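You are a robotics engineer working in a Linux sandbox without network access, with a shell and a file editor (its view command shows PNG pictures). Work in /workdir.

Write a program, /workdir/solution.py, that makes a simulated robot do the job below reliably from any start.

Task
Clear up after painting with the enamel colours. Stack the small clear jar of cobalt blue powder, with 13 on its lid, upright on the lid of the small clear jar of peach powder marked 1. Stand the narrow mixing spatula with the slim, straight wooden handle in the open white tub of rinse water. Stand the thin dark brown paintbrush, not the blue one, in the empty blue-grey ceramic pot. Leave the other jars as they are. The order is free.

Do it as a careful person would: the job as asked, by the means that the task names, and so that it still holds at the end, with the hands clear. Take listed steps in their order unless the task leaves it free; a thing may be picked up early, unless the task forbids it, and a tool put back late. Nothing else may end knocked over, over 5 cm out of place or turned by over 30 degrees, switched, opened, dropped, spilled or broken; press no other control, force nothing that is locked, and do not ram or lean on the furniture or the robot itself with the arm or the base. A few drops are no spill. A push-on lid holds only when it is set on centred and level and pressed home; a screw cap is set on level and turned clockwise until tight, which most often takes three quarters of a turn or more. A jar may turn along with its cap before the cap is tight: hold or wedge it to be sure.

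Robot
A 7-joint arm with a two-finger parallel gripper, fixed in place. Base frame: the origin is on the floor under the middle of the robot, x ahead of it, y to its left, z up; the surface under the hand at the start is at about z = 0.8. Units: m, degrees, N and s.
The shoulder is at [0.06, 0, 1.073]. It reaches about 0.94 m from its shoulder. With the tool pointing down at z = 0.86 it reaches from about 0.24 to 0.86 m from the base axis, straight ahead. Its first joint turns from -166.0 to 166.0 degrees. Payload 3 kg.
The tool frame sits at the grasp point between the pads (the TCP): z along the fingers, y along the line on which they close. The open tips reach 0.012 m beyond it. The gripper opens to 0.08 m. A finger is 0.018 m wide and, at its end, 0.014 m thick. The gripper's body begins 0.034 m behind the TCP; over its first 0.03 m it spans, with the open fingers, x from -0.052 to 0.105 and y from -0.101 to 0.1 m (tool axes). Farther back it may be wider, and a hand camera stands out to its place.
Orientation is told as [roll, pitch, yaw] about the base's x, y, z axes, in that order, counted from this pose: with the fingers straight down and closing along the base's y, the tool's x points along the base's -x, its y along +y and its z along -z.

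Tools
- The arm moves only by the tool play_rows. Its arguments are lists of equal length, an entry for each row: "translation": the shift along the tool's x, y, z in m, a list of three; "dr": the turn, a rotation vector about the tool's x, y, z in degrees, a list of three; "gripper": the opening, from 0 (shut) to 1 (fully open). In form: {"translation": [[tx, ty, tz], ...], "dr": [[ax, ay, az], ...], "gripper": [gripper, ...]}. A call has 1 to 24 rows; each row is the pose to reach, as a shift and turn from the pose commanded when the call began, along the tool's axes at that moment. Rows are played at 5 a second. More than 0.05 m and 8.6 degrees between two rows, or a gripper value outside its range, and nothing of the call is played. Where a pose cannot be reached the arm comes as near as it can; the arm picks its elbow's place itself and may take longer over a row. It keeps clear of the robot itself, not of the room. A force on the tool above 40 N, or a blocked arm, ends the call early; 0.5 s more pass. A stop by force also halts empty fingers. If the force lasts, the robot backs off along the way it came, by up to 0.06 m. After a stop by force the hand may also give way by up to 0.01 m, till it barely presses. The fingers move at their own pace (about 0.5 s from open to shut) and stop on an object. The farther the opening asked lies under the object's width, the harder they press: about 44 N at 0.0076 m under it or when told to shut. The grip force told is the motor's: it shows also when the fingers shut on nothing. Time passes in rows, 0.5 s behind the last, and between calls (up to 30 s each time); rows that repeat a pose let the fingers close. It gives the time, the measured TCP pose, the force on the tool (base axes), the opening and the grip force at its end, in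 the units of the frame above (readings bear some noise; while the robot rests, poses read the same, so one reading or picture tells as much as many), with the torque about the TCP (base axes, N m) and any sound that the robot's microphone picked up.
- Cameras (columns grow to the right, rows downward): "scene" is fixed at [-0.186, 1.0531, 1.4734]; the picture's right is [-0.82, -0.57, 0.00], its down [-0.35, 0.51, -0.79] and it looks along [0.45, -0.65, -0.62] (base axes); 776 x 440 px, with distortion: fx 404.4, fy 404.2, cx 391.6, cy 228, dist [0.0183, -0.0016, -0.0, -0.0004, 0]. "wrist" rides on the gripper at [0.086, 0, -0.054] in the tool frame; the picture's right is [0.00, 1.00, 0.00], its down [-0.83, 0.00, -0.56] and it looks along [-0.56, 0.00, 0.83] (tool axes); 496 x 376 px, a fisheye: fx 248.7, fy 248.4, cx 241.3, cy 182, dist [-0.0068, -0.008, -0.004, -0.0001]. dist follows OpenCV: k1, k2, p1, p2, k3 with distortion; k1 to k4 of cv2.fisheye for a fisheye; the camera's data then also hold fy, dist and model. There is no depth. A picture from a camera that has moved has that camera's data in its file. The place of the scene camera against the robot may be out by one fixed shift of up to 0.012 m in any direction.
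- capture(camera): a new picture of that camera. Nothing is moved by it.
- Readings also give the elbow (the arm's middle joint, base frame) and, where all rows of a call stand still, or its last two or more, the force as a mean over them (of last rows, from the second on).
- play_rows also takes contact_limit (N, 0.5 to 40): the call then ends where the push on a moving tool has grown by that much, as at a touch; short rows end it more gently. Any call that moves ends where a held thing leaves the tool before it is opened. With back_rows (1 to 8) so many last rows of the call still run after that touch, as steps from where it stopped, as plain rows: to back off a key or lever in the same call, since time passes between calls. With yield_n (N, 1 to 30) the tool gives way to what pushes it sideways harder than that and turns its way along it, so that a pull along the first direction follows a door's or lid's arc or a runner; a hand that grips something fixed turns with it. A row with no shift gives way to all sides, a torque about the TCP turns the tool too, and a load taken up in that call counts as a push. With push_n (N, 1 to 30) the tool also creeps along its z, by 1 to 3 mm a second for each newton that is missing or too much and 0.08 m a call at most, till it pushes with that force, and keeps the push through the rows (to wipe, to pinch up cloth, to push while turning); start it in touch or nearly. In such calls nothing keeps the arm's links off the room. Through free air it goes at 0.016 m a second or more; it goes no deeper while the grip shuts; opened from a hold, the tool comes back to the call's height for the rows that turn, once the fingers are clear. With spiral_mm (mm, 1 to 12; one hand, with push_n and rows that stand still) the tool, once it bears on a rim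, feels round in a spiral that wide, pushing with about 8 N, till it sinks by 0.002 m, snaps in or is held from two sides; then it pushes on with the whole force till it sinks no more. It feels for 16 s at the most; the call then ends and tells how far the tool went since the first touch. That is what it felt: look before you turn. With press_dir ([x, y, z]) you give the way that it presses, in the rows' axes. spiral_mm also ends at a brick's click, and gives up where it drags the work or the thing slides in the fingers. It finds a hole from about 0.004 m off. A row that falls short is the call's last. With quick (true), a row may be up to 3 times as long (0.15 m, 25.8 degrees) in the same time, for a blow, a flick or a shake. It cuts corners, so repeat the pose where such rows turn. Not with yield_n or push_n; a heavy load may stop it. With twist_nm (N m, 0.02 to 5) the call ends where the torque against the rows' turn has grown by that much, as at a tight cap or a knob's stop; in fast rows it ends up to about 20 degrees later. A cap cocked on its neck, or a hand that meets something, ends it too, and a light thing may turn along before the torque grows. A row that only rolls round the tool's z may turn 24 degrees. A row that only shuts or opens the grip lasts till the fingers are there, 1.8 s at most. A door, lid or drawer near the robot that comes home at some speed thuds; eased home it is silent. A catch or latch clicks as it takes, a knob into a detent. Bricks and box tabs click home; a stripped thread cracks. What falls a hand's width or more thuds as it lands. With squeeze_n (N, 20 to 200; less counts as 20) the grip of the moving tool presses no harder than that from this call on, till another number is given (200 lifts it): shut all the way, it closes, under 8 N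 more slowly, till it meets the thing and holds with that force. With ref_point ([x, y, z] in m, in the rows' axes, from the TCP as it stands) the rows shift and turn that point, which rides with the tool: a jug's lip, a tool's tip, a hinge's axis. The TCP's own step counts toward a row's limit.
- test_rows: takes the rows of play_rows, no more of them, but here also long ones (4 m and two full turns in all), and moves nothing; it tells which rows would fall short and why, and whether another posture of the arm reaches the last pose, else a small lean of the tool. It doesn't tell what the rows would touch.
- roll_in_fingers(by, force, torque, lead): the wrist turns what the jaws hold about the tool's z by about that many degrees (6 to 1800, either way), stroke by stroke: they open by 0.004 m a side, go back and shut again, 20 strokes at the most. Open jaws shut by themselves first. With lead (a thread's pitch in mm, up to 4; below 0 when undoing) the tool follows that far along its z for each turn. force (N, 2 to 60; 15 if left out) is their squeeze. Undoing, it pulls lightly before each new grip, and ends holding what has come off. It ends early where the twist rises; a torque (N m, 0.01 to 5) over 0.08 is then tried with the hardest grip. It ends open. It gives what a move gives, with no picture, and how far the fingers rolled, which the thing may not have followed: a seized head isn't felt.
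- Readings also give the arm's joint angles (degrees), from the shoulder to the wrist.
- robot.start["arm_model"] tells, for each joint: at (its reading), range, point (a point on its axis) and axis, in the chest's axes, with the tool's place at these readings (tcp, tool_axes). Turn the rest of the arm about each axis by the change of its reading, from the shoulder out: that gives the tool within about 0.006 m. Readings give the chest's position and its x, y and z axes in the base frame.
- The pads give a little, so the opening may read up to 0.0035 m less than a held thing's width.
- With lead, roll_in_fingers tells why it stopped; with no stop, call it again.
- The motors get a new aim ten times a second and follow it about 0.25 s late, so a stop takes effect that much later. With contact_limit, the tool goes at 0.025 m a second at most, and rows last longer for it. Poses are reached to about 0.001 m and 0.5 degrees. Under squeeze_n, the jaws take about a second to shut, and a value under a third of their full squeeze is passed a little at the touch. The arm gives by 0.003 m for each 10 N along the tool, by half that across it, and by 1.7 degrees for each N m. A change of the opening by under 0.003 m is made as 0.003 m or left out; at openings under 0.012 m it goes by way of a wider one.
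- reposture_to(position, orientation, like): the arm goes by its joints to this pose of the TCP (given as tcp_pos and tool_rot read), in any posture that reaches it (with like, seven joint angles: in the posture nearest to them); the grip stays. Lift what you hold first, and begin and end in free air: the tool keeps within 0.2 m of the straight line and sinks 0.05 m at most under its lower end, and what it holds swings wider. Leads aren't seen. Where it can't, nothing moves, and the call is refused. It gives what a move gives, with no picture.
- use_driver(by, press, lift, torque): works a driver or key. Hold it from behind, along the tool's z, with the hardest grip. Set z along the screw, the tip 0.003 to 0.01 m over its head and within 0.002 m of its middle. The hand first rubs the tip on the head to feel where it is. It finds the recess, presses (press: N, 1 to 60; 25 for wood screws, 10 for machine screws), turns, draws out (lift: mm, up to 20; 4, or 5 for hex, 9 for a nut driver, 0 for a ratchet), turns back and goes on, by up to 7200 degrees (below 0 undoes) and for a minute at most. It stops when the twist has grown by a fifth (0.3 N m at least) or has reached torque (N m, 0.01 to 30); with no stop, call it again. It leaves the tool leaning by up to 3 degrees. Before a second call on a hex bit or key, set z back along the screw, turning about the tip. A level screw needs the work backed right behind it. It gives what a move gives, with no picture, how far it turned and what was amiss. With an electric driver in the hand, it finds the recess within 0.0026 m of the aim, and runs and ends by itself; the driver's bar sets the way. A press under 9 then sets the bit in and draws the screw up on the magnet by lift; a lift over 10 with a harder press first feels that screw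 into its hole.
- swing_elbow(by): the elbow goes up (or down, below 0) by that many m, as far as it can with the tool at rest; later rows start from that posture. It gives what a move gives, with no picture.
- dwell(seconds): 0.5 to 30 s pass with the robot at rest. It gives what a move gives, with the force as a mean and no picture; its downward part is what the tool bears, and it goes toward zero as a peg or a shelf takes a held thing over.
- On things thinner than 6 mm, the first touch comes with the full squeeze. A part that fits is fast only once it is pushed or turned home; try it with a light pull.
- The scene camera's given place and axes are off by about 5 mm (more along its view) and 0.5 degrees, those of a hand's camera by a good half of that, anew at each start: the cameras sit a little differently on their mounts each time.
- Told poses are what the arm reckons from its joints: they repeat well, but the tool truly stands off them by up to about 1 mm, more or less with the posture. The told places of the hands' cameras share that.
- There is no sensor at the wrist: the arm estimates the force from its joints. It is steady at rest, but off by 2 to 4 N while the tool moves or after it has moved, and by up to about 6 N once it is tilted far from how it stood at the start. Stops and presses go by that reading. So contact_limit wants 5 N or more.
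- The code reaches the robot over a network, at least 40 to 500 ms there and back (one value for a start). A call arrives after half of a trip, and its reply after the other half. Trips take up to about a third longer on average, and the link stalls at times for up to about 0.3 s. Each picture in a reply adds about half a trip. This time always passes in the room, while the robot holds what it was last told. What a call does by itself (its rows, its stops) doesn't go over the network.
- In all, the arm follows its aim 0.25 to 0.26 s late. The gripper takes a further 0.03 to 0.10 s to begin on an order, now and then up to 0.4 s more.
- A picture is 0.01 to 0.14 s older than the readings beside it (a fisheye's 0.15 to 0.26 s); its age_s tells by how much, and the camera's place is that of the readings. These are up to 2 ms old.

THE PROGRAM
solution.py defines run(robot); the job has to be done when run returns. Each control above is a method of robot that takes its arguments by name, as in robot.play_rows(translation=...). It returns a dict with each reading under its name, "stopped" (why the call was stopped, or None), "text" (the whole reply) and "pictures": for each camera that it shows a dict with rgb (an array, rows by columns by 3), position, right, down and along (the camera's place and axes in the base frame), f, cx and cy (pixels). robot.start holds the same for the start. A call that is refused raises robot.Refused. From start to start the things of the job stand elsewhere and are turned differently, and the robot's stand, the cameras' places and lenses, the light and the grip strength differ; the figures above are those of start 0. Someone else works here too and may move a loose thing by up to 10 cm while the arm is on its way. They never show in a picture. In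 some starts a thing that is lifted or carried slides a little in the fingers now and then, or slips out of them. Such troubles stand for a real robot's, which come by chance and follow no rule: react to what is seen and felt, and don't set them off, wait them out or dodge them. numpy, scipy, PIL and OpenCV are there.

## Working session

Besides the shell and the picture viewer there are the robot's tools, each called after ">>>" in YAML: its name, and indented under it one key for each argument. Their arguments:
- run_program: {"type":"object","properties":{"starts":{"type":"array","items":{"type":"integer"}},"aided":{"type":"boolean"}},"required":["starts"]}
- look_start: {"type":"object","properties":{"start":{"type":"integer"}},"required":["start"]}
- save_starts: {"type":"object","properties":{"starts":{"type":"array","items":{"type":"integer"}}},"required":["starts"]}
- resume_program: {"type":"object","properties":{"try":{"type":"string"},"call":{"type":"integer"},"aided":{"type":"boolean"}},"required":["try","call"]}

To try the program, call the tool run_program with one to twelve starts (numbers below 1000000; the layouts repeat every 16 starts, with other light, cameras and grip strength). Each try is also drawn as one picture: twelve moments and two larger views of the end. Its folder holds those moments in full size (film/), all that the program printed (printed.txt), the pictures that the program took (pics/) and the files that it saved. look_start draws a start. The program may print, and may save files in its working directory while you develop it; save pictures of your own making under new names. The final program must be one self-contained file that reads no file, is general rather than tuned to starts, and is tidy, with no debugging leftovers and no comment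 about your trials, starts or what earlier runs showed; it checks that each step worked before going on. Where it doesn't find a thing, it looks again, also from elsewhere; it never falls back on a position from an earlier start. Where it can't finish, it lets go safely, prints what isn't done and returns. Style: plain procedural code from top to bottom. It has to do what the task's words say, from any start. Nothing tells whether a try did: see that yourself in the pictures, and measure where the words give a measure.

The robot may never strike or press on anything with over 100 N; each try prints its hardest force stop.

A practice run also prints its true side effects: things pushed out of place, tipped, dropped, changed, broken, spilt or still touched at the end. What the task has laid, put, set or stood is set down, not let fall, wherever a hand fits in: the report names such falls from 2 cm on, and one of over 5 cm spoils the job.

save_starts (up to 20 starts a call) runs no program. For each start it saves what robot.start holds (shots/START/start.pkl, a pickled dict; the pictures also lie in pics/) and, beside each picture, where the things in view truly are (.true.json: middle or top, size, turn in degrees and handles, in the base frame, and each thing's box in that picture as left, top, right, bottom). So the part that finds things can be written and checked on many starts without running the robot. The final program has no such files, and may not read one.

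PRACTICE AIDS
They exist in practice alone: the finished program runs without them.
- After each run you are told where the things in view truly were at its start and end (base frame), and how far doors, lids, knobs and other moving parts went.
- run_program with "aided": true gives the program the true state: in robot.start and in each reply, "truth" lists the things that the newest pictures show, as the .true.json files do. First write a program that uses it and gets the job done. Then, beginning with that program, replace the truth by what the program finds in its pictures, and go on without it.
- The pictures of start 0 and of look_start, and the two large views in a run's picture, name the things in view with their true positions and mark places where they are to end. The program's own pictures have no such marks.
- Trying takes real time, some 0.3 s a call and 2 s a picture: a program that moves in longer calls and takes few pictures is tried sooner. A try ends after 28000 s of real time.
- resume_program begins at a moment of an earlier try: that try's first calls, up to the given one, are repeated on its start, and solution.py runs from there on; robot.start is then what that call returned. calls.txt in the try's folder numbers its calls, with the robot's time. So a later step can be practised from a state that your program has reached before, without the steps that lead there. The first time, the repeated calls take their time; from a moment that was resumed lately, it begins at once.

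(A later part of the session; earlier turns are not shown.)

>>> run_program:
  starts: [172,173,174,175,184,2000,3001,4002,5003,6004]

```text
start 172: the program ran to its end; ended at 470 s after 224 calls; force stops 0; side effects: none; picture: runs/030_start172/film.png
truly, at the start (base frame, m): cobalt blue powder jar middle [0.561, 0.362, 0.809], turned -90.0 degrees; jar lid middle [0.483, 0.357, 0.815], turned -90.0 degrees; mixing spatula middle [0.387, 0.367, 0.804], turned -30.0 degrees; rinse water tub middle [0.597, 0.027, 0.844], turned 44.0 degrees; fine brush middle [0.535, 0.536, 0.803], turned -63.0 degrees; brush pot middle [0.417, 0.541, 0.842], turned -68.0 degrees; powder spoon middle [0.35, 0.251, 0.803], turned -86.0 degrees; peach powder jar middle [0.483, 0.357, 0.809], turned -90.0 degrees; jar lid middle [0.481, 0.317, 0.815], turned -90.0 degrees
truly, at the end (base frame, m): cobalt blue powder jar middle [0.483, 0.357, 0.829], turned -90.0 degrees; jar lid middle [0.483, 0.357, 0.815], turned -90.0 degrees; mixing spatula middle [0.601, 0.032, 0.858], turned -118.0 degrees; rinse water tub middle [0.597, 0.027, 0.844], turned 44.0 degrees; fine brush middle [0.409, 0.561, 0.883], turned 115.0 degrees; brush pot middle [0.417, 0.541, 0.842], turned -68.0 degrees; clear flux jar lid middle [0.49, 0.665, 0.839], turned -90.0 degrees; clear flux jar middle [0.49, 0.665, 0.821], turned -90.0 degrees; jar lid middle [0.483, 0.357, 0.834], turned -90.0 degrees; eraser middle [0.565, 0.612, 0.805], turned -28.0 degrees; jar lid middle [0.521, 0.357, 0.815], turned -90.0 degrees; peach powder jar middle [0.483, 0.357, 0.809], turned -90.0 degrees; graphite box lid middle [0.628, 0.535, 0.809], turned -96.0 degrees; olive green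 powder jar middle [0.521, 0.357, 0.809], turned -90.0 degrees; graphite stick box middle [0.628, 0.535, 0.807], turned -96.0 degrees; jar lid middle [0.481, 0.317, 0.815], turned -90.0 degrees
truly, parts that move: pencil tin lid turns from 0 (shut) to 110 (open) degrees: -0 at the start, -0 to -0 on the way, -0 at the end; scale tare key slides from 0 (shut) to 2 (open) mm: -0 at the start, -0 to -0 on the way, -0 at the end; scale power key slides from 0 (shut) to 2 (open) mm: -0 at the start, -0 to -0 on the way, -0 at the end
All three steps are done and checked.

start 173: the program ran to its end; ended at 421 s after 227 calls; force stops 0; side effects: none; picture: runs/030_start173/film.png
truly, at the start (base frame, m): cobalt blue powder jar middle [0.212, 0.653, 0.809], turned -45.0 degrees; jar lid middle [0.16, 0.594, 0.815], turned -45.0 degrees; mixing spatula middle [0.329, 0.335, 0.804], turned 139.0 degrees; rinse water tub middle [0.56, 0.509, 0.844], turned -26.0 degrees; fine brush middle [0.07, 0.757, 0.803], turned -18.0 degrees; brush pot middle [0.001, 0.524, 0.842], turned 131.0 degrees; powder spoon middle [0.14, 0.425, 0.803], turned -41.0 degrees; jar lid middle [0.187, 0.565, 0.815], turned -45.0 degrees; jar lid middle [0.214, 0.537, 0.815], turned -45.0 degrees; jar lid middle [0.241, 0.51, 0.815], turned -45.0 degrees; jar lid middle [0.214, 0.592, 0.815], turned -45.0 degrees; jar lid middle [0.187, 0.621, 0.815], turned -45.0 degrees; jar lid middle [0.244, 0.56, 0.815], turned -45.0 degrees; jar lid middle [0.275, 0.491, 0.815], turned -45.0 degrees; jar lid middle [0.272, 0.533, 0.815], turned -45.0 degrees; leaf green powder jar middle [0.214, 0.592, 0.809], turned -45.0 degrees
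truly, at the end (base frame, m): cobalt blue powder jar middle [0.16, 0.594, 0.829], turned -45.0 degrees; jar lid middle [0.16, 0.593, 0.815], turned -45.0 degrees; mixing spatula middle [0.559, 0.516, 0.858], turned -75.0 degrees; rinse water tub middle [0.56, 0.509, 0.844], turned -26.0 degrees; fine brush middle [-0.019, 0.534, 0.883], turned 155.0 degrees; brush pot middle [0.001, 0.524, 0.842], turned 131.0 degrees; jar lid middle [0.16, 0.594, 0.834], turned -45.0 degrees; powder spoon middle [0.14, 0.425, 0.803], turned -41.0 degrees; jar lid middle [0.187, 0.565, 0.815], turned -45.0 degrees; yellow powder jar middle [0.187, 0.565, 0.809], turned -45.0 degrees; jar lid middle [0.187, 0.621, 0.815], turned -45.0 degrees; jar lid middle [0.214, 0.537, 0.815], turned -45.0 degrees; jar lid middle [0.214, 0.592, 0.815], turned -45.0 degrees; olive green powder jar middle [0.187, 0.621, 0.809], turned -45.0 degrees; orange powder jar middle [0.214, 0.537, 0.809], turned -45.0 degrees; leaf green powder jar middle [0.214, 0.592, 0.809], turned -45.0 degrees
truly, parts that move: timer dial turns from 0 (shut) to 300 (open) degrees: 0 at the start, 0 to 0 on the way, 0 at the end; timer start key slides from 0 (shut) to 2 (open) mm: -0 at the start, -0 to -0 on the way, -0 at the end; scale power key slides from 0 (shut) to 2 (open) mm: -0 at the start, -0 to -0 on the way, -0 at the end; scale tare key slides from 0 (shut) to 2 (open) mm: -0 at the start, -0 to -0 on the way, -0 at the end; pencil tin lid turns from 0 (shut) to 110 (open) degrees: -0 at the start, -0 to -0 on the way, -0 at the end; pipette bulb slides from 0 (shut) to 3 (open) mm: -0 at the start, -0 to -0 on the way, -0 at the end
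All three steps are done and checked.

start 174: the program ran to its end; ended at 514 s after 242 calls; force stops 0; side effects: none; picture: runs/030_start174/film.png
truly, at the start (base frame, m): cobalt blue powder jar middle [0.247, 0.618, 0.809], turned -45.0 degrees; jar lid middle [0.195, 0.558, 0.815], turned -45.0 degrees; mixing spatula middle [0.156, 0.365, 0.804], turned -47.0 degrees; rinse water tub middle [0.599, 0.475, 0.844], turned 135.0 degrees; fine brush middle [0.105, 0.722, 0.803], turned -18.0 degrees; brush pot middle [0.039, 0.646, 0.842], turned 176.0 degrees; leaf green paint pot lid middle [0.34, 0.247, 0.827], turned -45.0 degrees; sky blue paint pot lid middle [0.38, 0.207, 0.827], turned -45.0 degrees; red paint pot lid middle [0.3, 0.286, 0.827], turned -45.0 degrees; leaf green paint pot middle [0.34, 0.247, 0.815], turned -45.0 degrees; blue mixing dish middle [0.46, 0.283, 0.81], turned -45.0 degrees; sky blue paint pot middle [0.38, 0.207, 0.815], turned -45.0 degrees; white mixing dish middle [0.431, 0.347, 0.81], turned -45.0 degrees; red paint pot middle [0.3, 0.286, 0.815], turned -45.0 degrees; scale tare key middle [0.53, 0.179, 0.815], slid to -0.0 (shut 0.0, open 0.002); jar lid middle [0.326, 0.42, 0.815], turned -45.0 degrees
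truly, at the end (base frame, m): cobalt blue powder jar middle [0.195, 0.559, 0.829], turned -45.0 degrees; jar lid middle [0.195, 0.559, 0.815], turned -45.0 degrees; mixing spatula middle [0.597, 0.482, 0.858], turned -79.0 degrees; rinse water tub middle [0.599, 0.476, 0.844], turned 135.0 degrees; fine brush middle [0.019, 0.655, 0.883], turned 154.0 degrees; brush pot middle [0.039, 0.646, 0.842], turned 176.0 degrees; clear flux jar lid middle [-0.018, 0.781, 0.839], turned -45.0 degrees; jar lid middle [0.195, 0.559, 0.834], turned -45.0 degrees; clear flux jar middle [-0.018, 0.781, 0.821], turned -45.0 degrees; eraser middle [0.073, 0.797, 0.805], turned 17.0 degrees; jar lid middle [0.222, 0.586, 0.815], turned -45.0 degrees; peach powder jar middle [0.195, 0.559, 0.809], turned -45.0 degrees; graphite box lid middle [0.172, 0.787, 0.809], turned -51.0 degrees; olive green powder jar middle [0.222, 0.586, 0.809], turned -45.0 degrees; jar lid middle [0.222, 0.53, 0.815], turned -45.0 degrees; graphite stick box middle [0.172, 0.787, 0.807], turned -51.0 degrees
truly, parts that move: scale tare key slides from 0 (shut) to 2 (open) mm: -0 at the start, -0 to -0 on the way, -0 at the end; timer dial turns from 0 (shut) to 300 (open) degrees: 0 at the start, 0 to 0 on the way, 0 at the end; timer start key slides from 0 (shut) to 2 (open) mm: -0 at the start, -0 to -0 on the way, -0 at the end; scale power key slides from 0 (shut) to 2 (open) mm: -0 at the start, -0 to -0 on the way, -0 at the end; pipette bulb slides from 0 (shut) to 3 (open) mm: -0 at the start, -0 to -0 on the way, -0 at the end
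Trying again with the mixing spatula.
All three steps are done and checked.

start 175: the program ran to its end; ended at 462 s after 228 calls; force stops 0; side effects: none; picture: runs/030_start175/film.png
truly, at the start (base frame, m): cobalt blue powder jar middle [0.561, 0.312, 0.809], turned -90.0 degrees; jar lid middle [0.483, 0.307, 0.815], turned -90.0 degrees; mixing spatula middle [0.318, 0.198, 0.804], turned -92.0 degrees; rinse water tub middle [0.738, -0.035, 0.844], turned 105.0 degrees; fine brush middle [0.535, 0.486, 0.803], turned -63.0 degrees; brush pot middle [0.353, 0.46, 0.842], turned -138.0 degrees; red paint pot lid middle [0.365, 0.04, 0.827], turned -90.0 degrees; jar lid middle [0.477, 0.117, 0.815], turned -90.0 degrees; leaf green paint pot lid middle [0.365, -0.016, 0.827], turned -90.0 degrees; jar lid middle [0.491, 0.153, 0.815], turned -90.0 degrees; red paint pot middle [0.365, 0.04, 0.815], turned -90.0 degrees; pink powder jar middle [0.478, 0.116, 0.809], turned -90.0 degrees; jar lid middle [0.527, 0.109, 0.815], turned -90.0 degrees; jar lid middle [0.481, 0.19, 0.815], turned -90.0 degrees; jar lid middle [0.53, 0.148, 0.815], turned -90.0 degrees; maroon powder jar middle [0.491, 0.153, 0.809], turned -90.0 degrees
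truly, at the end (base frame, m): cobalt blue powder jar middle [0.483, 0.307, 0.829], turned -90.0 degrees; jar lid middle [0.483, 0.307, 0.815], turned -90.0 degrees; mixing spatula middle [0.742, -0.03, 0.858], turned -123.0 degrees; rinse water tub middle [0.738, -0.035, 0.844], turned 105.0 degrees; fine brush middle [0.346, 0.481, 0.883], turned 111.0 degrees; brush pot middle [0.353, 0.46, 0.842], turned -138.0 degrees; jar lid middle [0.483, 0.307, 0.834], turned -90.0 degrees; clear flux jar lid middle [0.49, 0.615, 0.839], turned -90.0 degrees; clear flux jar middle [0.49, 0.615, 0.821], turned -90.0 degrees; peach powder jar middle [0.483, 0.307, 0.809], turned -90.0 degrees; jar lid middle [0.521, 0.307, 0.815], turned -90.0 degrees; jar lid middle [0.481, 0.267, 0.815], turned -90.0 degrees; olive green powder jar middle [0.521, 0.307, 0.809], turned -90.0 degrees; yellow powder jar middle [0.481, 0.267, 0.809], turned -90.0 degrees; powder spoon middle [0.35, 0.201, 0.803], turned -86.0 degrees; eraser middle [0.565, 0.562, 0.805], turned -28.0 degrees
truly, parts that move: timer dial turns from 0 (shut) to 300 (open) degrees: 0 at the start, 0 to 0 on the way, 0 at the end; timer start key slides from 0 (shut) to 2 (open) mm: -0 at the start, -0 to -0 on the way, -0 at the end; scale power key slides from 0 (shut) to 2 (open) mm: -0 at the start, -0 to -0 on the way, -0 at the end; scale tare key slides from 0 (shut) to 2 (open) mm: -0 at the start, -0 to -0 on the way, -0 at the end; pencil tin lid turns from 0 (shut) to 110 (open) degrees: -0 at the start, -0 to -0 on the way, -0 at the end; pipette bulb slides from 0 (shut) to 3 (open) mm: -0 at the start, -0 to -0 on the way, -0 at the end
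All three steps are done and checked.

start 184: the program ran to its end; ended at 435 s after 213 calls; force stops 0; side effects: none; picture: runs/030_start184/film.png
truly, at the start (base frame, m): cobalt blue powder jar middle [0.211, 0.653, 0.809], turned -45.0 degrees; jar lid middle [0.16, 0.594, 0.815], turned -45.0 degrees; mixing spatula middle [0.12, 0.4, 0.804], turned -47.0 degrees; rinse water tub middle [0.464, 0.468, 0.844], turned 151.0 degrees; fine brush middle [0.07, 0.757, 0.803], turned -18.0 degrees; brush pot middle [-0.017, 0.699, 0.842], turned 37.0 degrees; leaf green paint pot lid middle [0.305, 0.282, 0.827], turned -45.0 degrees; red paint pot lid middle [0.265, 0.322, 0.827], turned -45.0 degrees; sky blue paint pot lid middle [0.344, 0.243, 0.827], turned -45.0 degrees; leaf green paint pot middle [0.305, 0.282, 0.815], turned -45.0 degrees; red paint pot middle [0.265, 0.322, 0.815], turned -45.0 degrees; white mixing dish middle [0.396, 0.382, 0.81], turned -45.0 degrees; jar lid middle [0.29, 0.455, 0.815], turned -45.0 degrees; sky blue paint pot middle [0.344, 0.243, 0.815], turned -45.0 degrees; blue mixing dish middle [0.424, 0.318, 0.81], turned -45.0 degrees; jar lid middle [0.331, 0.485, 0.815], turned -45.0 degrees
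truly, at the end (base frame, m): cobalt blue powder jar middle [0.16, 0.595, 0.829], turned -45.0 degrees; jar lid middle [0.16, 0.594, 0.815], turned -45.0 degrees; mixing spatula middle [0.462, 0.474, 0.858], turned -71.0 degrees; rinse water tub middle [0.464, 0.468, 0.844], turned 151.0 degrees; fine brush middle [-0.037, 0.709, 0.883], turned 154.0 degrees; brush pot middle [-0.017, 0.699, 0.842], turned 37.0 degrees; clear flux jar lid middle [-0.053, 0.817, 0.839], turned -45.0 degrees; clear flux jar middle [-0.053, 0.817, 0.821], turned -45.0 degrees; jar lid middle [0.16, 0.595, 0.834], turned -45.0 degrees; eraser middle [0.037, 0.832, 0.805], turned 17.0 degrees; jar lid middle [0.187, 0.621, 0.815], turned -45.0 degrees; peach powder jar middle [0.16, 0.594, 0.809], turned -45.0 degrees; graphite box lid middle [0.136, 0.822, 0.809], turned -51.0 degrees; olive green powder jar middle [0.187, 0.621, 0.809], turned -45.0 degrees; jar lid middle [0.186, 0.565, 0.815], turned -45.0 degrees; blank white disc middle [-0.007, 0.891, 0.801], turned -45.0 degrees
truly, parts that move: timer dial turns from 0 (shut) to 300 (open) degrees: 0 at the start, 0 to 0 on the way, 0 at the end; timer start key slides from 0 (shut) to 2 (open) mm: -0 at the start, -0 to -0 on the way, -0 at the end; scale power key slides from 0 (shut) to 2 (open) mm: -0 at the start, -0 to -0 on the way, -0 at the end; scale tare key slides from 0 (shut) to 2 (open) mm: -0 at the start, -0 to -0 on the way, -0 at the end; pencil tin lid turns from 0 (shut) to 110 (open) degrees: -0 at the start, -0 to -0 on the way, -0 at the end
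All three steps are done and checked.

start 2000: the program ran to its end; ended at 406 s after 213 calls; force stops 0; side effects: none; picture: runs/030_start2000/film.png
truly, at the start (base frame, m): jar lid middle [0.23, 0.594, 0.815], turned -45.0 degrees; mixing spatula middle [0.191, 0.4, 0.804], turned -47.0 degrees; rinse water tub middle [0.535, 0.469, 0.844], turned -35.0 degrees; fine brush middle [0.14, 0.757, 0.803], turned -18.0 degrees; brush pot middle [0.147, 0.58, 0.842], turned -42.0 degrees
truly, at the end (base frame, m): cobalt blue powder jar middle [0.23, 0.594, 0.829], turned -89.0 degrees; jar lid middle [0.23, 0.594, 0.815], turned -45.0 degrees; mixing spatula middle [0.532, 0.475, 0.858], turned -74.0 degrees; rinse water tub middle [0.535, 0.469, 0.844], turned -35.0 degrees; fine brush middle [0.13, 0.595, 0.883], turned 139.0 degrees; brush pot middle [0.147, 0.58, 0.842], turned -42.0 degrees; jar lid middle [0.23, 0.594, 0.834], turned -89.0 degrees; jar lid middle [0.257, 0.565, 0.815], turned -45.0 degrees; jar lid middle [0.258, 0.621, 0.815], turned -45.0 degrees; jar lid middle [0.284, 0.593, 0.815], turned -45.0 degrees; jar lid middle [0.284, 0.537, 0.815], turned -45.0 degrees; leaf green powder jar middle [0.284, 0.593, 0.809], turned -45.0 degrees; powder spoon middle [0.211, 0.425, 0.803], turned -41.0 degrees; jar lid middle [0.307, 0.624, 0.815], turned -45.0 degrees; jar lid middle [0.315, 0.56, 0.815], turned -45.0 degrees; jar lid middle [0.312, 0.51, 0.815], turned -45.0 degrees
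truly, parts that move: timer dial turns from 0 (shut) to 300 (open) degrees: 0 at the start, 0 to 0 on the way, 0 at the end; timer start key slides from 0 (shut) to 2 (open) mm: -0 at the start, -0 to -0 on the way, -0 at the end; scale power key slides from 0 (shut) to 2 (open) mm: -0 at the start, -0 to -0 on the way, -0 at the end; scale tare key slides from 0 (shut) to 2 (open) mm: -0 at the start, -0 to -0 on the way, -0 at the end
All three steps are done and checked.

start 3001: the program ran to its end; ended at 502 s after 241 calls; force stops 0; side effects: none; picture: runs/030_start3001/film.png
truly, at the start (base frame, m): cobalt blue powder jar middle [0.611, 0.262, 0.809], turned -90.0 degrees; jar lid middle [0.533, 0.257, 0.815], turned -90.0 degrees; mixing spatula middle [0.368, 0.148, 0.804], turned -92.0 degrees; rinse water tub middle [0.767, -0.088, 0.844], turned 140.0 degrees; fine brush middle [0.585, 0.436, 0.803], turned -63.0 degrees; brush pot middle [0.431, 0.461, 0.842], turned 66.0 degrees; jar lid middle [0.577, 0.059, 0.815], turned -90.0 degrees; jar lid middle [0.527, 0.067, 0.815], turned -90.0 degrees; jar lid middle [0.61, 0.032, 0.815], turned -90.0 degrees; jar lid middle [0.614, 0.071, 0.815], turned -90.0 degrees; jar lid middle [0.58, 0.098, 0.815], turned -90.0 degrees; jar lid middle [0.541, 0.103, 0.815], turned -90.0 degrees; red paint pot lid middle [0.415, -0.01, 0.827], turned -90.0 degrees; white mixing dish middle [0.55, -0.06, 0.81], turned -90.0 degrees; pink powder jar middle [0.528, 0.066, 0.809], turned -90.0 degrees; grey powder jar middle [0.609, 0.031, 0.809], turned -90.0 degrees
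truly, at the end (base frame, m): cobalt blue powder jar middle [0.533, 0.257, 0.829], turned -90.0 degrees; jar lid middle [0.533, 0.257, 0.815], turned -90.0 degrees; mixing spatula middle [0.771, -0.083, 0.858], turned -127.0 degrees; rinse water tub middle [0.767, -0.088, 0.844], turned 140.0 degrees; fine brush middle [0.423, 0.482, 0.883], turned 112.0 degrees; brush pot middle [0.431, 0.461, 0.842], turned 66.0 degrees; clear flux jar lid middle [0.54, 0.565, 0.839], turned -90.0 degrees; clear flux jar middle [0.54, 0.565, 0.821], turned -90.0 degrees; jar lid middle [0.533, 0.257, 0.834], turned -90.0 degrees; eraser middle [0.615, 0.512, 0.805], turned -28.0 degrees; steel burnisher middle [0.432, 0.649, 0.808], turned -80.0 degrees; peach powder jar middle [0.533, 0.257, 0.809], turned -90.0 degrees; jar lid middle [0.571, 0.257, 0.815], turned -90.0 degrees; blank white disc middle [0.625, 0.585, 0.801], turned -90.0 degrees; red enamel sifter middle [0.539, 0.688, 0.815], turned 145.0 degrees; graphite box lid middle [0.678, 0.435, 0.809], turned -96.0 degrees
truly, parts that move: timer dial turns from 0 (shut) to 300 (open) degrees: 0 at the start, 0 to 0 on the way, 0 at the end; timer start key slides from 0 (shut) to 2 (open) mm: -0 at the start, -0 to -0 on the way, -0 at the end; scale power key slides from 0 (shut) to 2 (open) mm: -0 at the start, -0 to -0 on the way, -0 at the end; scale tare key slides from 0 (shut) to 2 (open) mm: -0 at the start, -0 to -0 on the way, -0 at the end; pipette bulb slides from 0 (shut) to 3 (open) mm: -0 at the start, -0 to -0 on the way, -0 at the end
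Trying again with the mixing spatula.
All three steps are done and checked.

start 4002: the program ran to its end; ended at 411 s after 226 calls; force stops 0; side effects: none; picture: runs/030_start4002/film.png
truly, at the start (base frame, m): jar lid middle [0.533, 0.357, 0.815], turned -90.0 degrees; mixing spatula middle [0.354, 0.314, 0.804], turned -90.0 degrees; rinse water tub middle [0.819, 0.014, 0.844], turned 173.0 degrees; fine brush middle [0.585, 0.536, 0.803], turned -63.0 degrees; brush pot middle [0.463, 0.539, 0.842], turned 122.0 degrees; powder spoon middle [0.4, 0.251, 0.803], turned -86.0 degrees; jar lid middle [0.531, 0.317, 0.815], turned -90.0 degrees; jar lid middle [0.571, 0.357, 0.815], turned -90.0 degrees; jar lid middle [0.531, 0.279, 0.815], turned -90.0 degrees; jar lid middle [0.57, 0.318, 0.815], turned -90.0 degrees; jar lid middle [0.531, 0.24, 0.815], turned -90.0 degrees; jar lid middle [0.611, 0.362, 0.815], turned -90.0 degrees; jar lid middle [0.569, 0.273, 0.815], turned -90.0 degrees; clear flux jar lid middle [0.54, 0.665, 0.839], turned -90.0 degrees; jar lid middle [0.609, 0.324, 0.815], turned -90.0 degrees; jar lid middle [0.605, 0.286, 0.815], turned -90.0 degrees
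truly, at the end (base frame, m): cobalt blue powder jar middle [0.533, 0.357, 0.829], turned -90.0 degrees; jar lid middle [0.533, 0.357, 0.815], turned -90.0 degrees; mixing spatula middle [0.822, 0.02, 0.858], turned -118.0 degrees; rinse water tub middle [0.819, 0.014, 0.844], turned 173.0 degrees; fine brush middle [0.451, 0.558, 0.883], turned 117.0 degrees; brush pot middle [0.463, 0.539, 0.842], turned 122.0 degrees; clear flux jar lid middle [0.54, 0.665, 0.839], turned -90.0 degrees; jar lid middle [0.533, 0.357, 0.834], turned -90.0 degrees; clear flux jar middle [0.54, 0.665, 0.821], turned -90.0 degrees; eraser middle [0.615, 0.612, 0.805], turned -28.0 degrees; jar lid middle [0.571, 0.357, 0.815], turned -90.0 degrees; jar lid middle [0.531, 0.317, 0.815], turned -90.0 degrees; graphite box lid middle [0.678, 0.535, 0.809], turned -96.0 degrees; jar lid middle [0.57, 0.318, 0.815], turned -90.0 degrees; blank white disc middle [0.625, 0.685, 0.801], turned -90.0 degrees; jar lid middle [0.609, 0.324, 0.815], turned -90.0 degrees
truly, parts that move: scale power key slides from 0 (shut) to 2 (open) mm: -0 at the start, -0 to -0 on the way, -0 at the end; scale tare key slides from 0 (shut) to 2 (open) mm: -0 at the start, -0 to -0 on the way, -0 at the end; timer start key slides from 0 (shut) to 2 (open) mm: -0 at the start, -0 to -0 on the way, -0 at the end; pencil tin lid turns from 0 (shut) to 110 (open) degrees: -0 at the start, -0 to -0 on the way, -0 at the end; timer dial turns from 0 (shut) to 300 (open) degrees: 0 at the start, 0 to 0 on the way, 0 at the end; pipette bulb slides from 0 (shut) to 3 (open) mm: -0 at the start, -0 to -0 on the way, -0 at the end
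All three steps are done and checked.

start 5003: the program ran to its end; ended at 439 s after 215 calls; force stops 0; side effects: none; picture: runs/030_start5003/film.png
truly, at the start (base frame, m): cobalt blue powder jar middle [0.247, 0.688, 0.809], turned -45.0 degrees; jar lid middle [0.195, 0.629, 0.815], turned -45.0 degrees; mixing spatula middle [0.343, 0.392, 0.804], turned -39.0 degrees; rinse water tub middle [0.501, 0.506, 0.844], turned -164.0 degrees; fine brush middle [0.105, 0.793, 0.803], turned -18.0 degrees; brush pot middle [0.035, 0.624, 0.842], turned -124.0 degrees; red paint pot lid middle [0.301, 0.357, 0.827], turned -45.0 degrees; leaf green paint pot lid middle [0.34, 0.317, 0.827], turned -45.0 degrees; red paint pot middle [0.301, 0.357, 0.815], turned -45.0 degrees; jar lid middle [0.326, 0.491, 0.815], turned -45.0 degrees; leaf green paint pot middle [0.34, 0.317, 0.815], turned -45.0 degrees; sky blue paint pot lid middle [0.38, 0.278, 0.827], turned -45.0 degrees; jar lid middle [0.31, 0.526, 0.815], turned -45.0 degrees; pink powder jar middle [0.326, 0.491, 0.809], turned -45.0 degrees; jar lid middle [0.276, 0.545, 0.815], turned -45.0 degrees; jar lid middle [0.367, 0.521, 0.815], turned -45.0 degrees
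truly, at the end (base frame, m): cobalt blue powder jar middle [0.196, 0.63, 0.829], turned -45.0 degrees; jar lid middle [0.195, 0.629, 0.815], turned -45.0 degrees; mixing spatula middle [0.499, 0.513, 0.858], turned -71.0 degrees; rinse water tub middle [0.501, 0.506, 0.844], turned -164.0 degrees; fine brush middle [0.017, 0.636, 0.883], turned 149.0 degrees; brush pot middle [0.035, 0.624, 0.842], turned -124.0 degrees; jar lid middle [0.196, 0.63, 0.834], turned -45.0 degrees; peach powder jar middle [0.195, 0.629, 0.809], turned -45.0 degrees; jar lid middle [0.222, 0.6, 0.815], turned -45.0 degrees; jar lid middle [0.223, 0.656, 0.815], turned -45.0 degrees; yellow powder jar middle [0.222, 0.6, 0.809], turned -45.0 degrees; powder spoon middle [0.176, 0.46, 0.803], turned -41.0 degrees; clear flux jar lid middle [-0.018, 0.852, 0.839], turned -45.0 degrees; olive green powder jar middle [0.223, 0.656, 0.809], turned -45.0 degrees; jar lid middle [0.249, 0.628, 0.815], turned -45.0 degrees; jar lid middle [0.249, 0.572, 0.815], turned -45.0 degrees
truly, parts that move: timer dial turns from 0 (shut) to 300 (open) degrees: 0 at the start, 0 to 0 on the way, 0 at the end; timer start key slides from 0 (shut) to 2 (open) mm: -0 at the start, -0 to -0 on the way, -0 at the end; scale power key slides from 0 (shut) to 2 (open) mm: -0 at the start, -0 to -0 on the way, -0 at the end; scale tare key slides from 0 (shut) to 2 (open) mm: -0 at the start, -0 to -0 on the way, -0 at the end
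All three steps are done and checked.

start 6004: the program ran to its end; ended at 409 s after 221 calls; force stops 0; side effects: none; picture: runs/030_start6004/film.png
truly, at the start (base frame, m): cobalt blue powder jar middle [0.611, 0.362, 0.809], turned -90.0 degrees; jar lid middle [0.533, 0.357, 0.815], turned -90.0 degrees; mixing spatula middle [0.428, 0.436, 0.804], turned -173.0 degrees; rinse water tub middle [0.761, 0.019, 0.844], turned 77.0 degrees; fine brush middle [0.585, 0.536, 0.803], turned -63.0 degrees; brush pot middle [0.434, 0.526, 0.842], turned 120.0 degrees; powder spoon middle [0.4, 0.251, 0.803], turned -86.0 degrees; peach powder jar middle [0.533, 0.357, 0.809], turned -90.0 degrees; jar lid middle [0.531, 0.317, 0.815], turned -90.0 degrees; yellow powder jar middle [0.531, 0.317, 0.809], turned -90.0 degrees; jar lid middle [0.571, 0.357, 0.815], turned -90.0 degrees; jar lid middle [0.531, 0.279, 0.815], turned -90.0 degrees; clear flux jar lid middle [0.54, 0.665, 0.839], turned -90.0 degrees; olive green powder jar middle [0.571, 0.357, 0.809], turned -90.0 degrees; orange powder jar middle [0.531, 0.279, 0.809], turned -90.0 degrees; jar lid middle [0.57, 0.318, 0.815], turned -90.0 degrees
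truly, at the end (base frame, m): cobalt blue powder jar middle [0.534, 0.357, 0.829], turned -90.0 degrees; jar lid middle [0.533, 0.357, 0.815], turned -90.0 degrees; mixing spatula middle [0.764, 0.025, 0.858], turned -118.0 degrees; rinse water tub middle [0.761, 0.019, 0.844], turned 77.0 degrees; fine brush middle [0.424, 0.545, 0.883], turned 115.0 degrees; brush pot middle [0.434, 0.526, 0.842], turned 120.0 degrees; clear flux jar lid middle [0.54, 0.665, 0.839], turned -90.0 degrees; jar lid middle [0.534, 0.357, 0.834], turned -90.0 degrees; clear flux jar middle [0.54, 0.665, 0.821], turned -90.0 degrees; peach powder jar middle [0.533, 0.357, 0.809], turned -90.0 degrees; eraser middle [0.615, 0.612, 0.805], turned -28.0 degrees; jar lid middle [0.571, 0.357, 0.815], turned -90.0 degrees; jar lid middle [0.531, 0.317, 0.815], turned -90.0 degrees; olive green powder jar middle [0.571, 0.357, 0.809], turned -90.0 degrees; yellow powder jar middle [0.531, 0.317, 0.809], turned -90.0 degrees; jar lid middle [0.57, 0.318, 0.815], turned -90.0 degrees
truly, parts that move: scale power key slides from 0 (shut) to 2 (open) mm: -0 at the start, -0 to -0 on the way, -0 at the end; scale tare key slides from 0 (shut) to 2 (open) mm: -0 at the start, -0 to -0 on the way, -0 at the end; timer start key slides from 0 (shut) to 2 (open) mm: -0 at the start, -0 to -0 on the way, -0 at the end; pencil tin lid turns from 0 (shut) to 110 (open) degrees: -0 at the start, -0 to -0 on the way, -0 at the end; timer dial turns from 0 (shut) to 300 (open) degrees: 0 at the start, 0 to 0 on the way, 0 at the end; pipette bulb slides from 0 (shut) to 3 (open) mm: -0 at the start, -0 to -0 on the way, -0 at the end
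All three steps are done and checked.
```

```bash
cd /workdir && cmp solution.py dev/main_v7.py && echo same && wc -l solution.py && ls runs | tail -15 && ls runs/030_start174 && cat runs/030_start174/printed.txt && echo ---- && cat runs/030_start3001/printed.txt
```

```text
same
1030 solution.py
029_start167
029_start168
029_start169
029_start170
029_start171
030_start172
030_start173
030_start174
030_start175
030_start184
030_start2000
030_start3001
030_start4002
030_start5003
030_start6004
calls.txt
film
film.png
pics
printed.txt
solution.py
Trying again with the mixing spatula.
All three steps are done and checked.
----
Trying again with the mixing spatula.
All three steps are done and checked.
```

View /workdir/runs/030_start174/film.png

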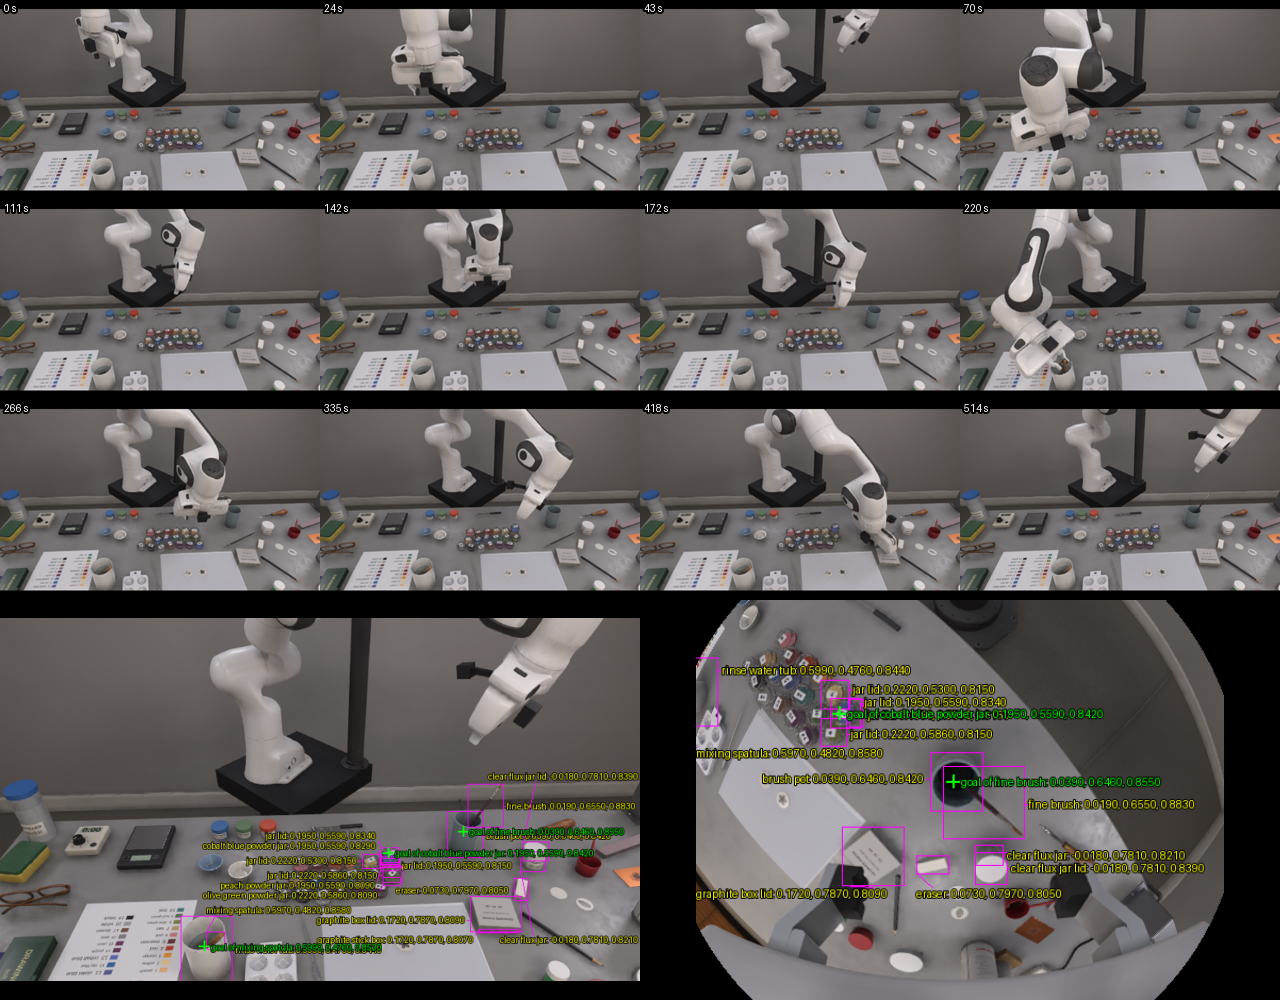

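```bash
cd /workdir && cut -c1-200 runs/030_start174/calls.txt | head -80; echo; echo ------; cut -c1-200 runs/030_start3001/calls.txt | head -80
```

```text
1 2.5 s reposture_to
2 3.7 s play_rows
3 4.1 s capture
4 6.0 s reposture_to
5 7.2 s play_rows
6 7.5 s capture
7 9.3 s reposture_to
8 10.5 s play_rows
9 10.9 s capture
10 12.6 s reposture_to
11 13.8 s play_rows
12 14.2 s capture
13 16.6 s reposture_to
14 18.6 s play_rows
15 19.0 s capture
16 20.7 s reposture_to
17 21.9 s play_rows
18 22.3 s capture
19 24.0 s reposture_to
20 25.2 s play_rows
21 25.6 s capture
22 27.3 s reposture_to
23 28.5 s play_rows
24 28.9 s capture
25 30.7 s reposture_to
26 32.0 s play_rows
27 32.3 s capture
28 34.0 s reposture_to
29 35.2 s play_rows
30 35.6 s capture
31 38.1 s reposture_to
32 40.1 s play_rows
33 40.4 s capture
34 42.1 s reposture_to
35 43.4 s play_rows
36 43.7 s capture
37 45.4 s reposture_to
38 46.7 s play_rows
39 47.0 s capture
40 52.3 s reposture_to
41 53.7 s play_rows
42 54.1 s capture
43 57.1 s play_rows
44 57.4 s capture
45 61.9 s play_rows
46 64.9 s reposture_to
47 67.1 s play_rows
48 67.4 s capture
49 70.4 s play_rows
50 70.8 s capture
51 98.1 s play_rows
52 101.2 s reposture_to
53 103.0 s play_rows
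54 103.4 s capture
55 107.3 s play_rows
56 107.6 s capture
57 111.2 s play_rows
58 111.5 s capture
59 113.1 s capture
60 114.8 s play_rows
61 119.2 s play_rows
62 119.5 s capture
63 122.8 s play_rows
64 124.2 s play_rows
65 126.1 s play_rows
66 129.6 s reposture_to
67 131.0 s play_rows
68 131.3 s capture
69 134.4 s play_rows
70 134.7 s capture
71 136.5 s play_rows
72 139.7 s reposture_to
73 141.6 s play_rows
74 141.9 s capture
75 146.4 s play_rows
76 146.7 s capture
77 149.7 s play_rows
78 152.3 s reposture_to
79 153.7 s play_rows
80 154.1 s capture

------
1 3.0 s reposture_to
2 5.0 s play_rows
3 5.2 s capture
4 6.9 s reposture_to
5 8.1 s play_rows
6 8.4 s capture
7 10.1 s reposture_to
8 11.3 s play_rows
9 11.6 s capture
10 13.2 s reposture_to
11 14.4 s play_rows
12 14.7 s capture
13 17.1 s reposture_to
14 19.0 s play_rows
15 19.3 s capture
16 21.0 s reposture_to
17 22.1 s play_rows
18 22.4 s capture
19 24.1 s reposture_to
20 25.3 s play_rows
21 25.6 s capture
22 27.3 s reposture_to
23 28.5 s play_rows
24 28.8 s capture
25 31.2 s reposture_to
26 33.1 s play_rows
27 33.5 s capture
28 35.2 s reposture_to
29 36.3 s play_rows
30 36.6 s capture
31 39.0 s reposture_to
32 41.0 s play_rows
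33 41.2 s capture
34 43.0 s reposture_to
35 44.2 s play_rows
36 44.5 s capture
37 46.2 s reposture_to
38 47.4 s play_rows
39 47.6 s capture
40 53.2 s reposture_to
41 54.6 s play_rows
42 54.9 s capture
43 57.8 s play_rows
44 58.1 s capture
45 62.5 s play_rows
46 65.0 s reposture_to
47 66.4 s play_rows
48 66.7 s capture
49 69.6 s play_rows
50 69.8 s capture
51 96.6 s play_rows
52 99.9 s reposture_to
53 101.7 s play_rows
54 102.0 s capture
55 105.8 s play_rows
56 106.1 s capture
57 109.6 s play_rows
58 109.9 s capture
59 111.4 s capture
60 113.2 s play_rows
61 117.6 s play_rows
62 117.9 s capture
63 121.2 s play_rows
64 126.0 s play_rows
65 127.7 s play_rows
66 129.9 s play_rows
67 131.5 s play_rows
68 133.2 s play_rows
69 136.7 s reposture_to
70 138.1 s play_rows
71 138.4 s capture
72 141.3 s play_rows
73 141.7 s capture
74 143.2 s play_rows
75 146.6 s reposture_to
76 148.4 s play_rows
77 148.7 s capture
78 152.6 s play_rows
79 152.9 s capture
80 156.3 s play_rows
```

```bash
cd /workdir && grep -n "^def " solution.py && sed -n '/^def run/,$p' solution.py
```

```text
95:def heading(angle):
99:def bearing(vector):
103:def azimuth(point):
107:def apart(one, other):
112:def at_height(point, z):
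116:def axes_of(yaw, tilt, roll=0):
120:def make_pose(point, yaw, tilt):
126:def reachable(pose):
133:def within_reach(pose):
139:def clearance(job, pose):
149:def clearance_on_way(job, pose):
155:def pixels_of(picture, rays):
164:def camera_mount(shots):
189:def colour_cast(shots):
196:def view_of(job, shot):
202:def patch(centre, yaw, half_length, half_width, step):
209:def colours_at(view, points):
219:def likeness(colours, tint):
224:def features(colours):
229:def summits(scores, centre, step, count):
240:def blend(maps):
248:def ring_map(view, centre, radius, half, step):
264:def spot_holder(kind, views):
270:def find_holder(kind, view, guess):
282:def powder_map(kind, view, centre, half):
288:def spot_jar(kind, views):
296:def label_picture(number):
306:def read_lid(kind, view, guesses):
325:def find_jar(kind, view, guess):
338:def neighbours(views, lid):
347:def search_stick(kind, view, centre, half):
372:def peak(profile):
379:def strip_of(view, joint, yaw, start, end, half_width):
386:def align_stick(kind, view, joint, yaw):
400:def blade_evidence(view, joint, yaw):
407:def stick_place(kind, joint, yaw):
411:def spot_stick(kind, views):
421:def find_stick(kind, view, guess):
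435:def free_widths(view, point, yaw, half):
444:def standing_evidence(kind, view, top):
456:def fit_held_stick(kind, view, holds):
486:def dips_into(kind, view, top, hold):
504:def take_reading(job, reply, commanded=None):
513:def move(job, goal, opening=None, pace=0.03, **limits):
537:def shut(job, force):
543:def rise(job, z):
550:def travel(job, pose):
571:def snapshot(job):
576:def look(job):
580:def look_at(job, target, distance, turn):
595:def survey(job, spread, stands):
604:def note(job, kind, place):
610:def close_in(job, kind, guess):
629:def guesses_for(job, kind):
644:def locate(job, kind):
654:def mind_holders(job, place):
663:def look_again(job, kind):
681:def plan_stick_grip(job, kind, view):
709:def holds_stick(job, kind):
713:def take_stick(job, kind):
751:def sight_holder(job, kind, yaw):
764:def stick_pose(hold, point, yaw, back):
772:def insert_stick(job, kind, hold, turn):
807:def lay_back(job, opening):
819:def roomy_pose(job, kind, reach):
838:def stand_stick(job, kind):
868:def stick_stands(job, kind):
885:def plan_jar_grip(job, lid):
900:def holds_jar(job):
904:def take_jar(job, lid):
925:def carry_jar(job, pose):
933:def sight_base(job):
947:def set_jar_down(job, held):
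959:def stack_jar(job, kind):
984:def jar_is_stacked(job, kind):
994:def work_at(job, kind, work, is_done):
1009:def run(robot):
def run(robot):
    job = SimpleNamespace(robot=robot, pose=np.zeros(5), opening=OPEN, places={}, close_views={}, tall={},
                          blocked=Counter(), unseen=Counter())
    take_reading(job, robot.start)

    # The fixed camera is aimed at the work, which tells where to begin the search.
    scene = robot.start['pictures']['scene']
    watched = scene['position'] + scene['along'] * (TABLE - scene['position'][2]) / scene['along'][2]
    job.aim = np.clip(azimuth(watched), -45, 45)
    shots = survey(job, *FIRST_SURVEY)
    job.mount, job.cast = camera_mount(shots), colour_cast(shots)
    job.views = [view_of(job, shot) for shot in shots]
    locate(job, POT)

    # The brush comes last, as it stands tallest. The second round checks that each step still holds.
    steps = [('stand the spatula in the tub of rinse water', SPATULA, stand_stick, stick_stands),
             ('stack jar 13 on jar 1', COBALT, stack_jar, jar_is_stacked),
             ('stand the brush in the pot', BRUSH, stand_stick, stick_stands)]
    for _ in range(2):
        left = [words for words, *step in steps if not work_at(job, *step)]
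    rise(job, HIGH + 0.05)
    print('Not done: ' + '; '.join(left) + '.' if left else 'All three steps are done and checked.')
```

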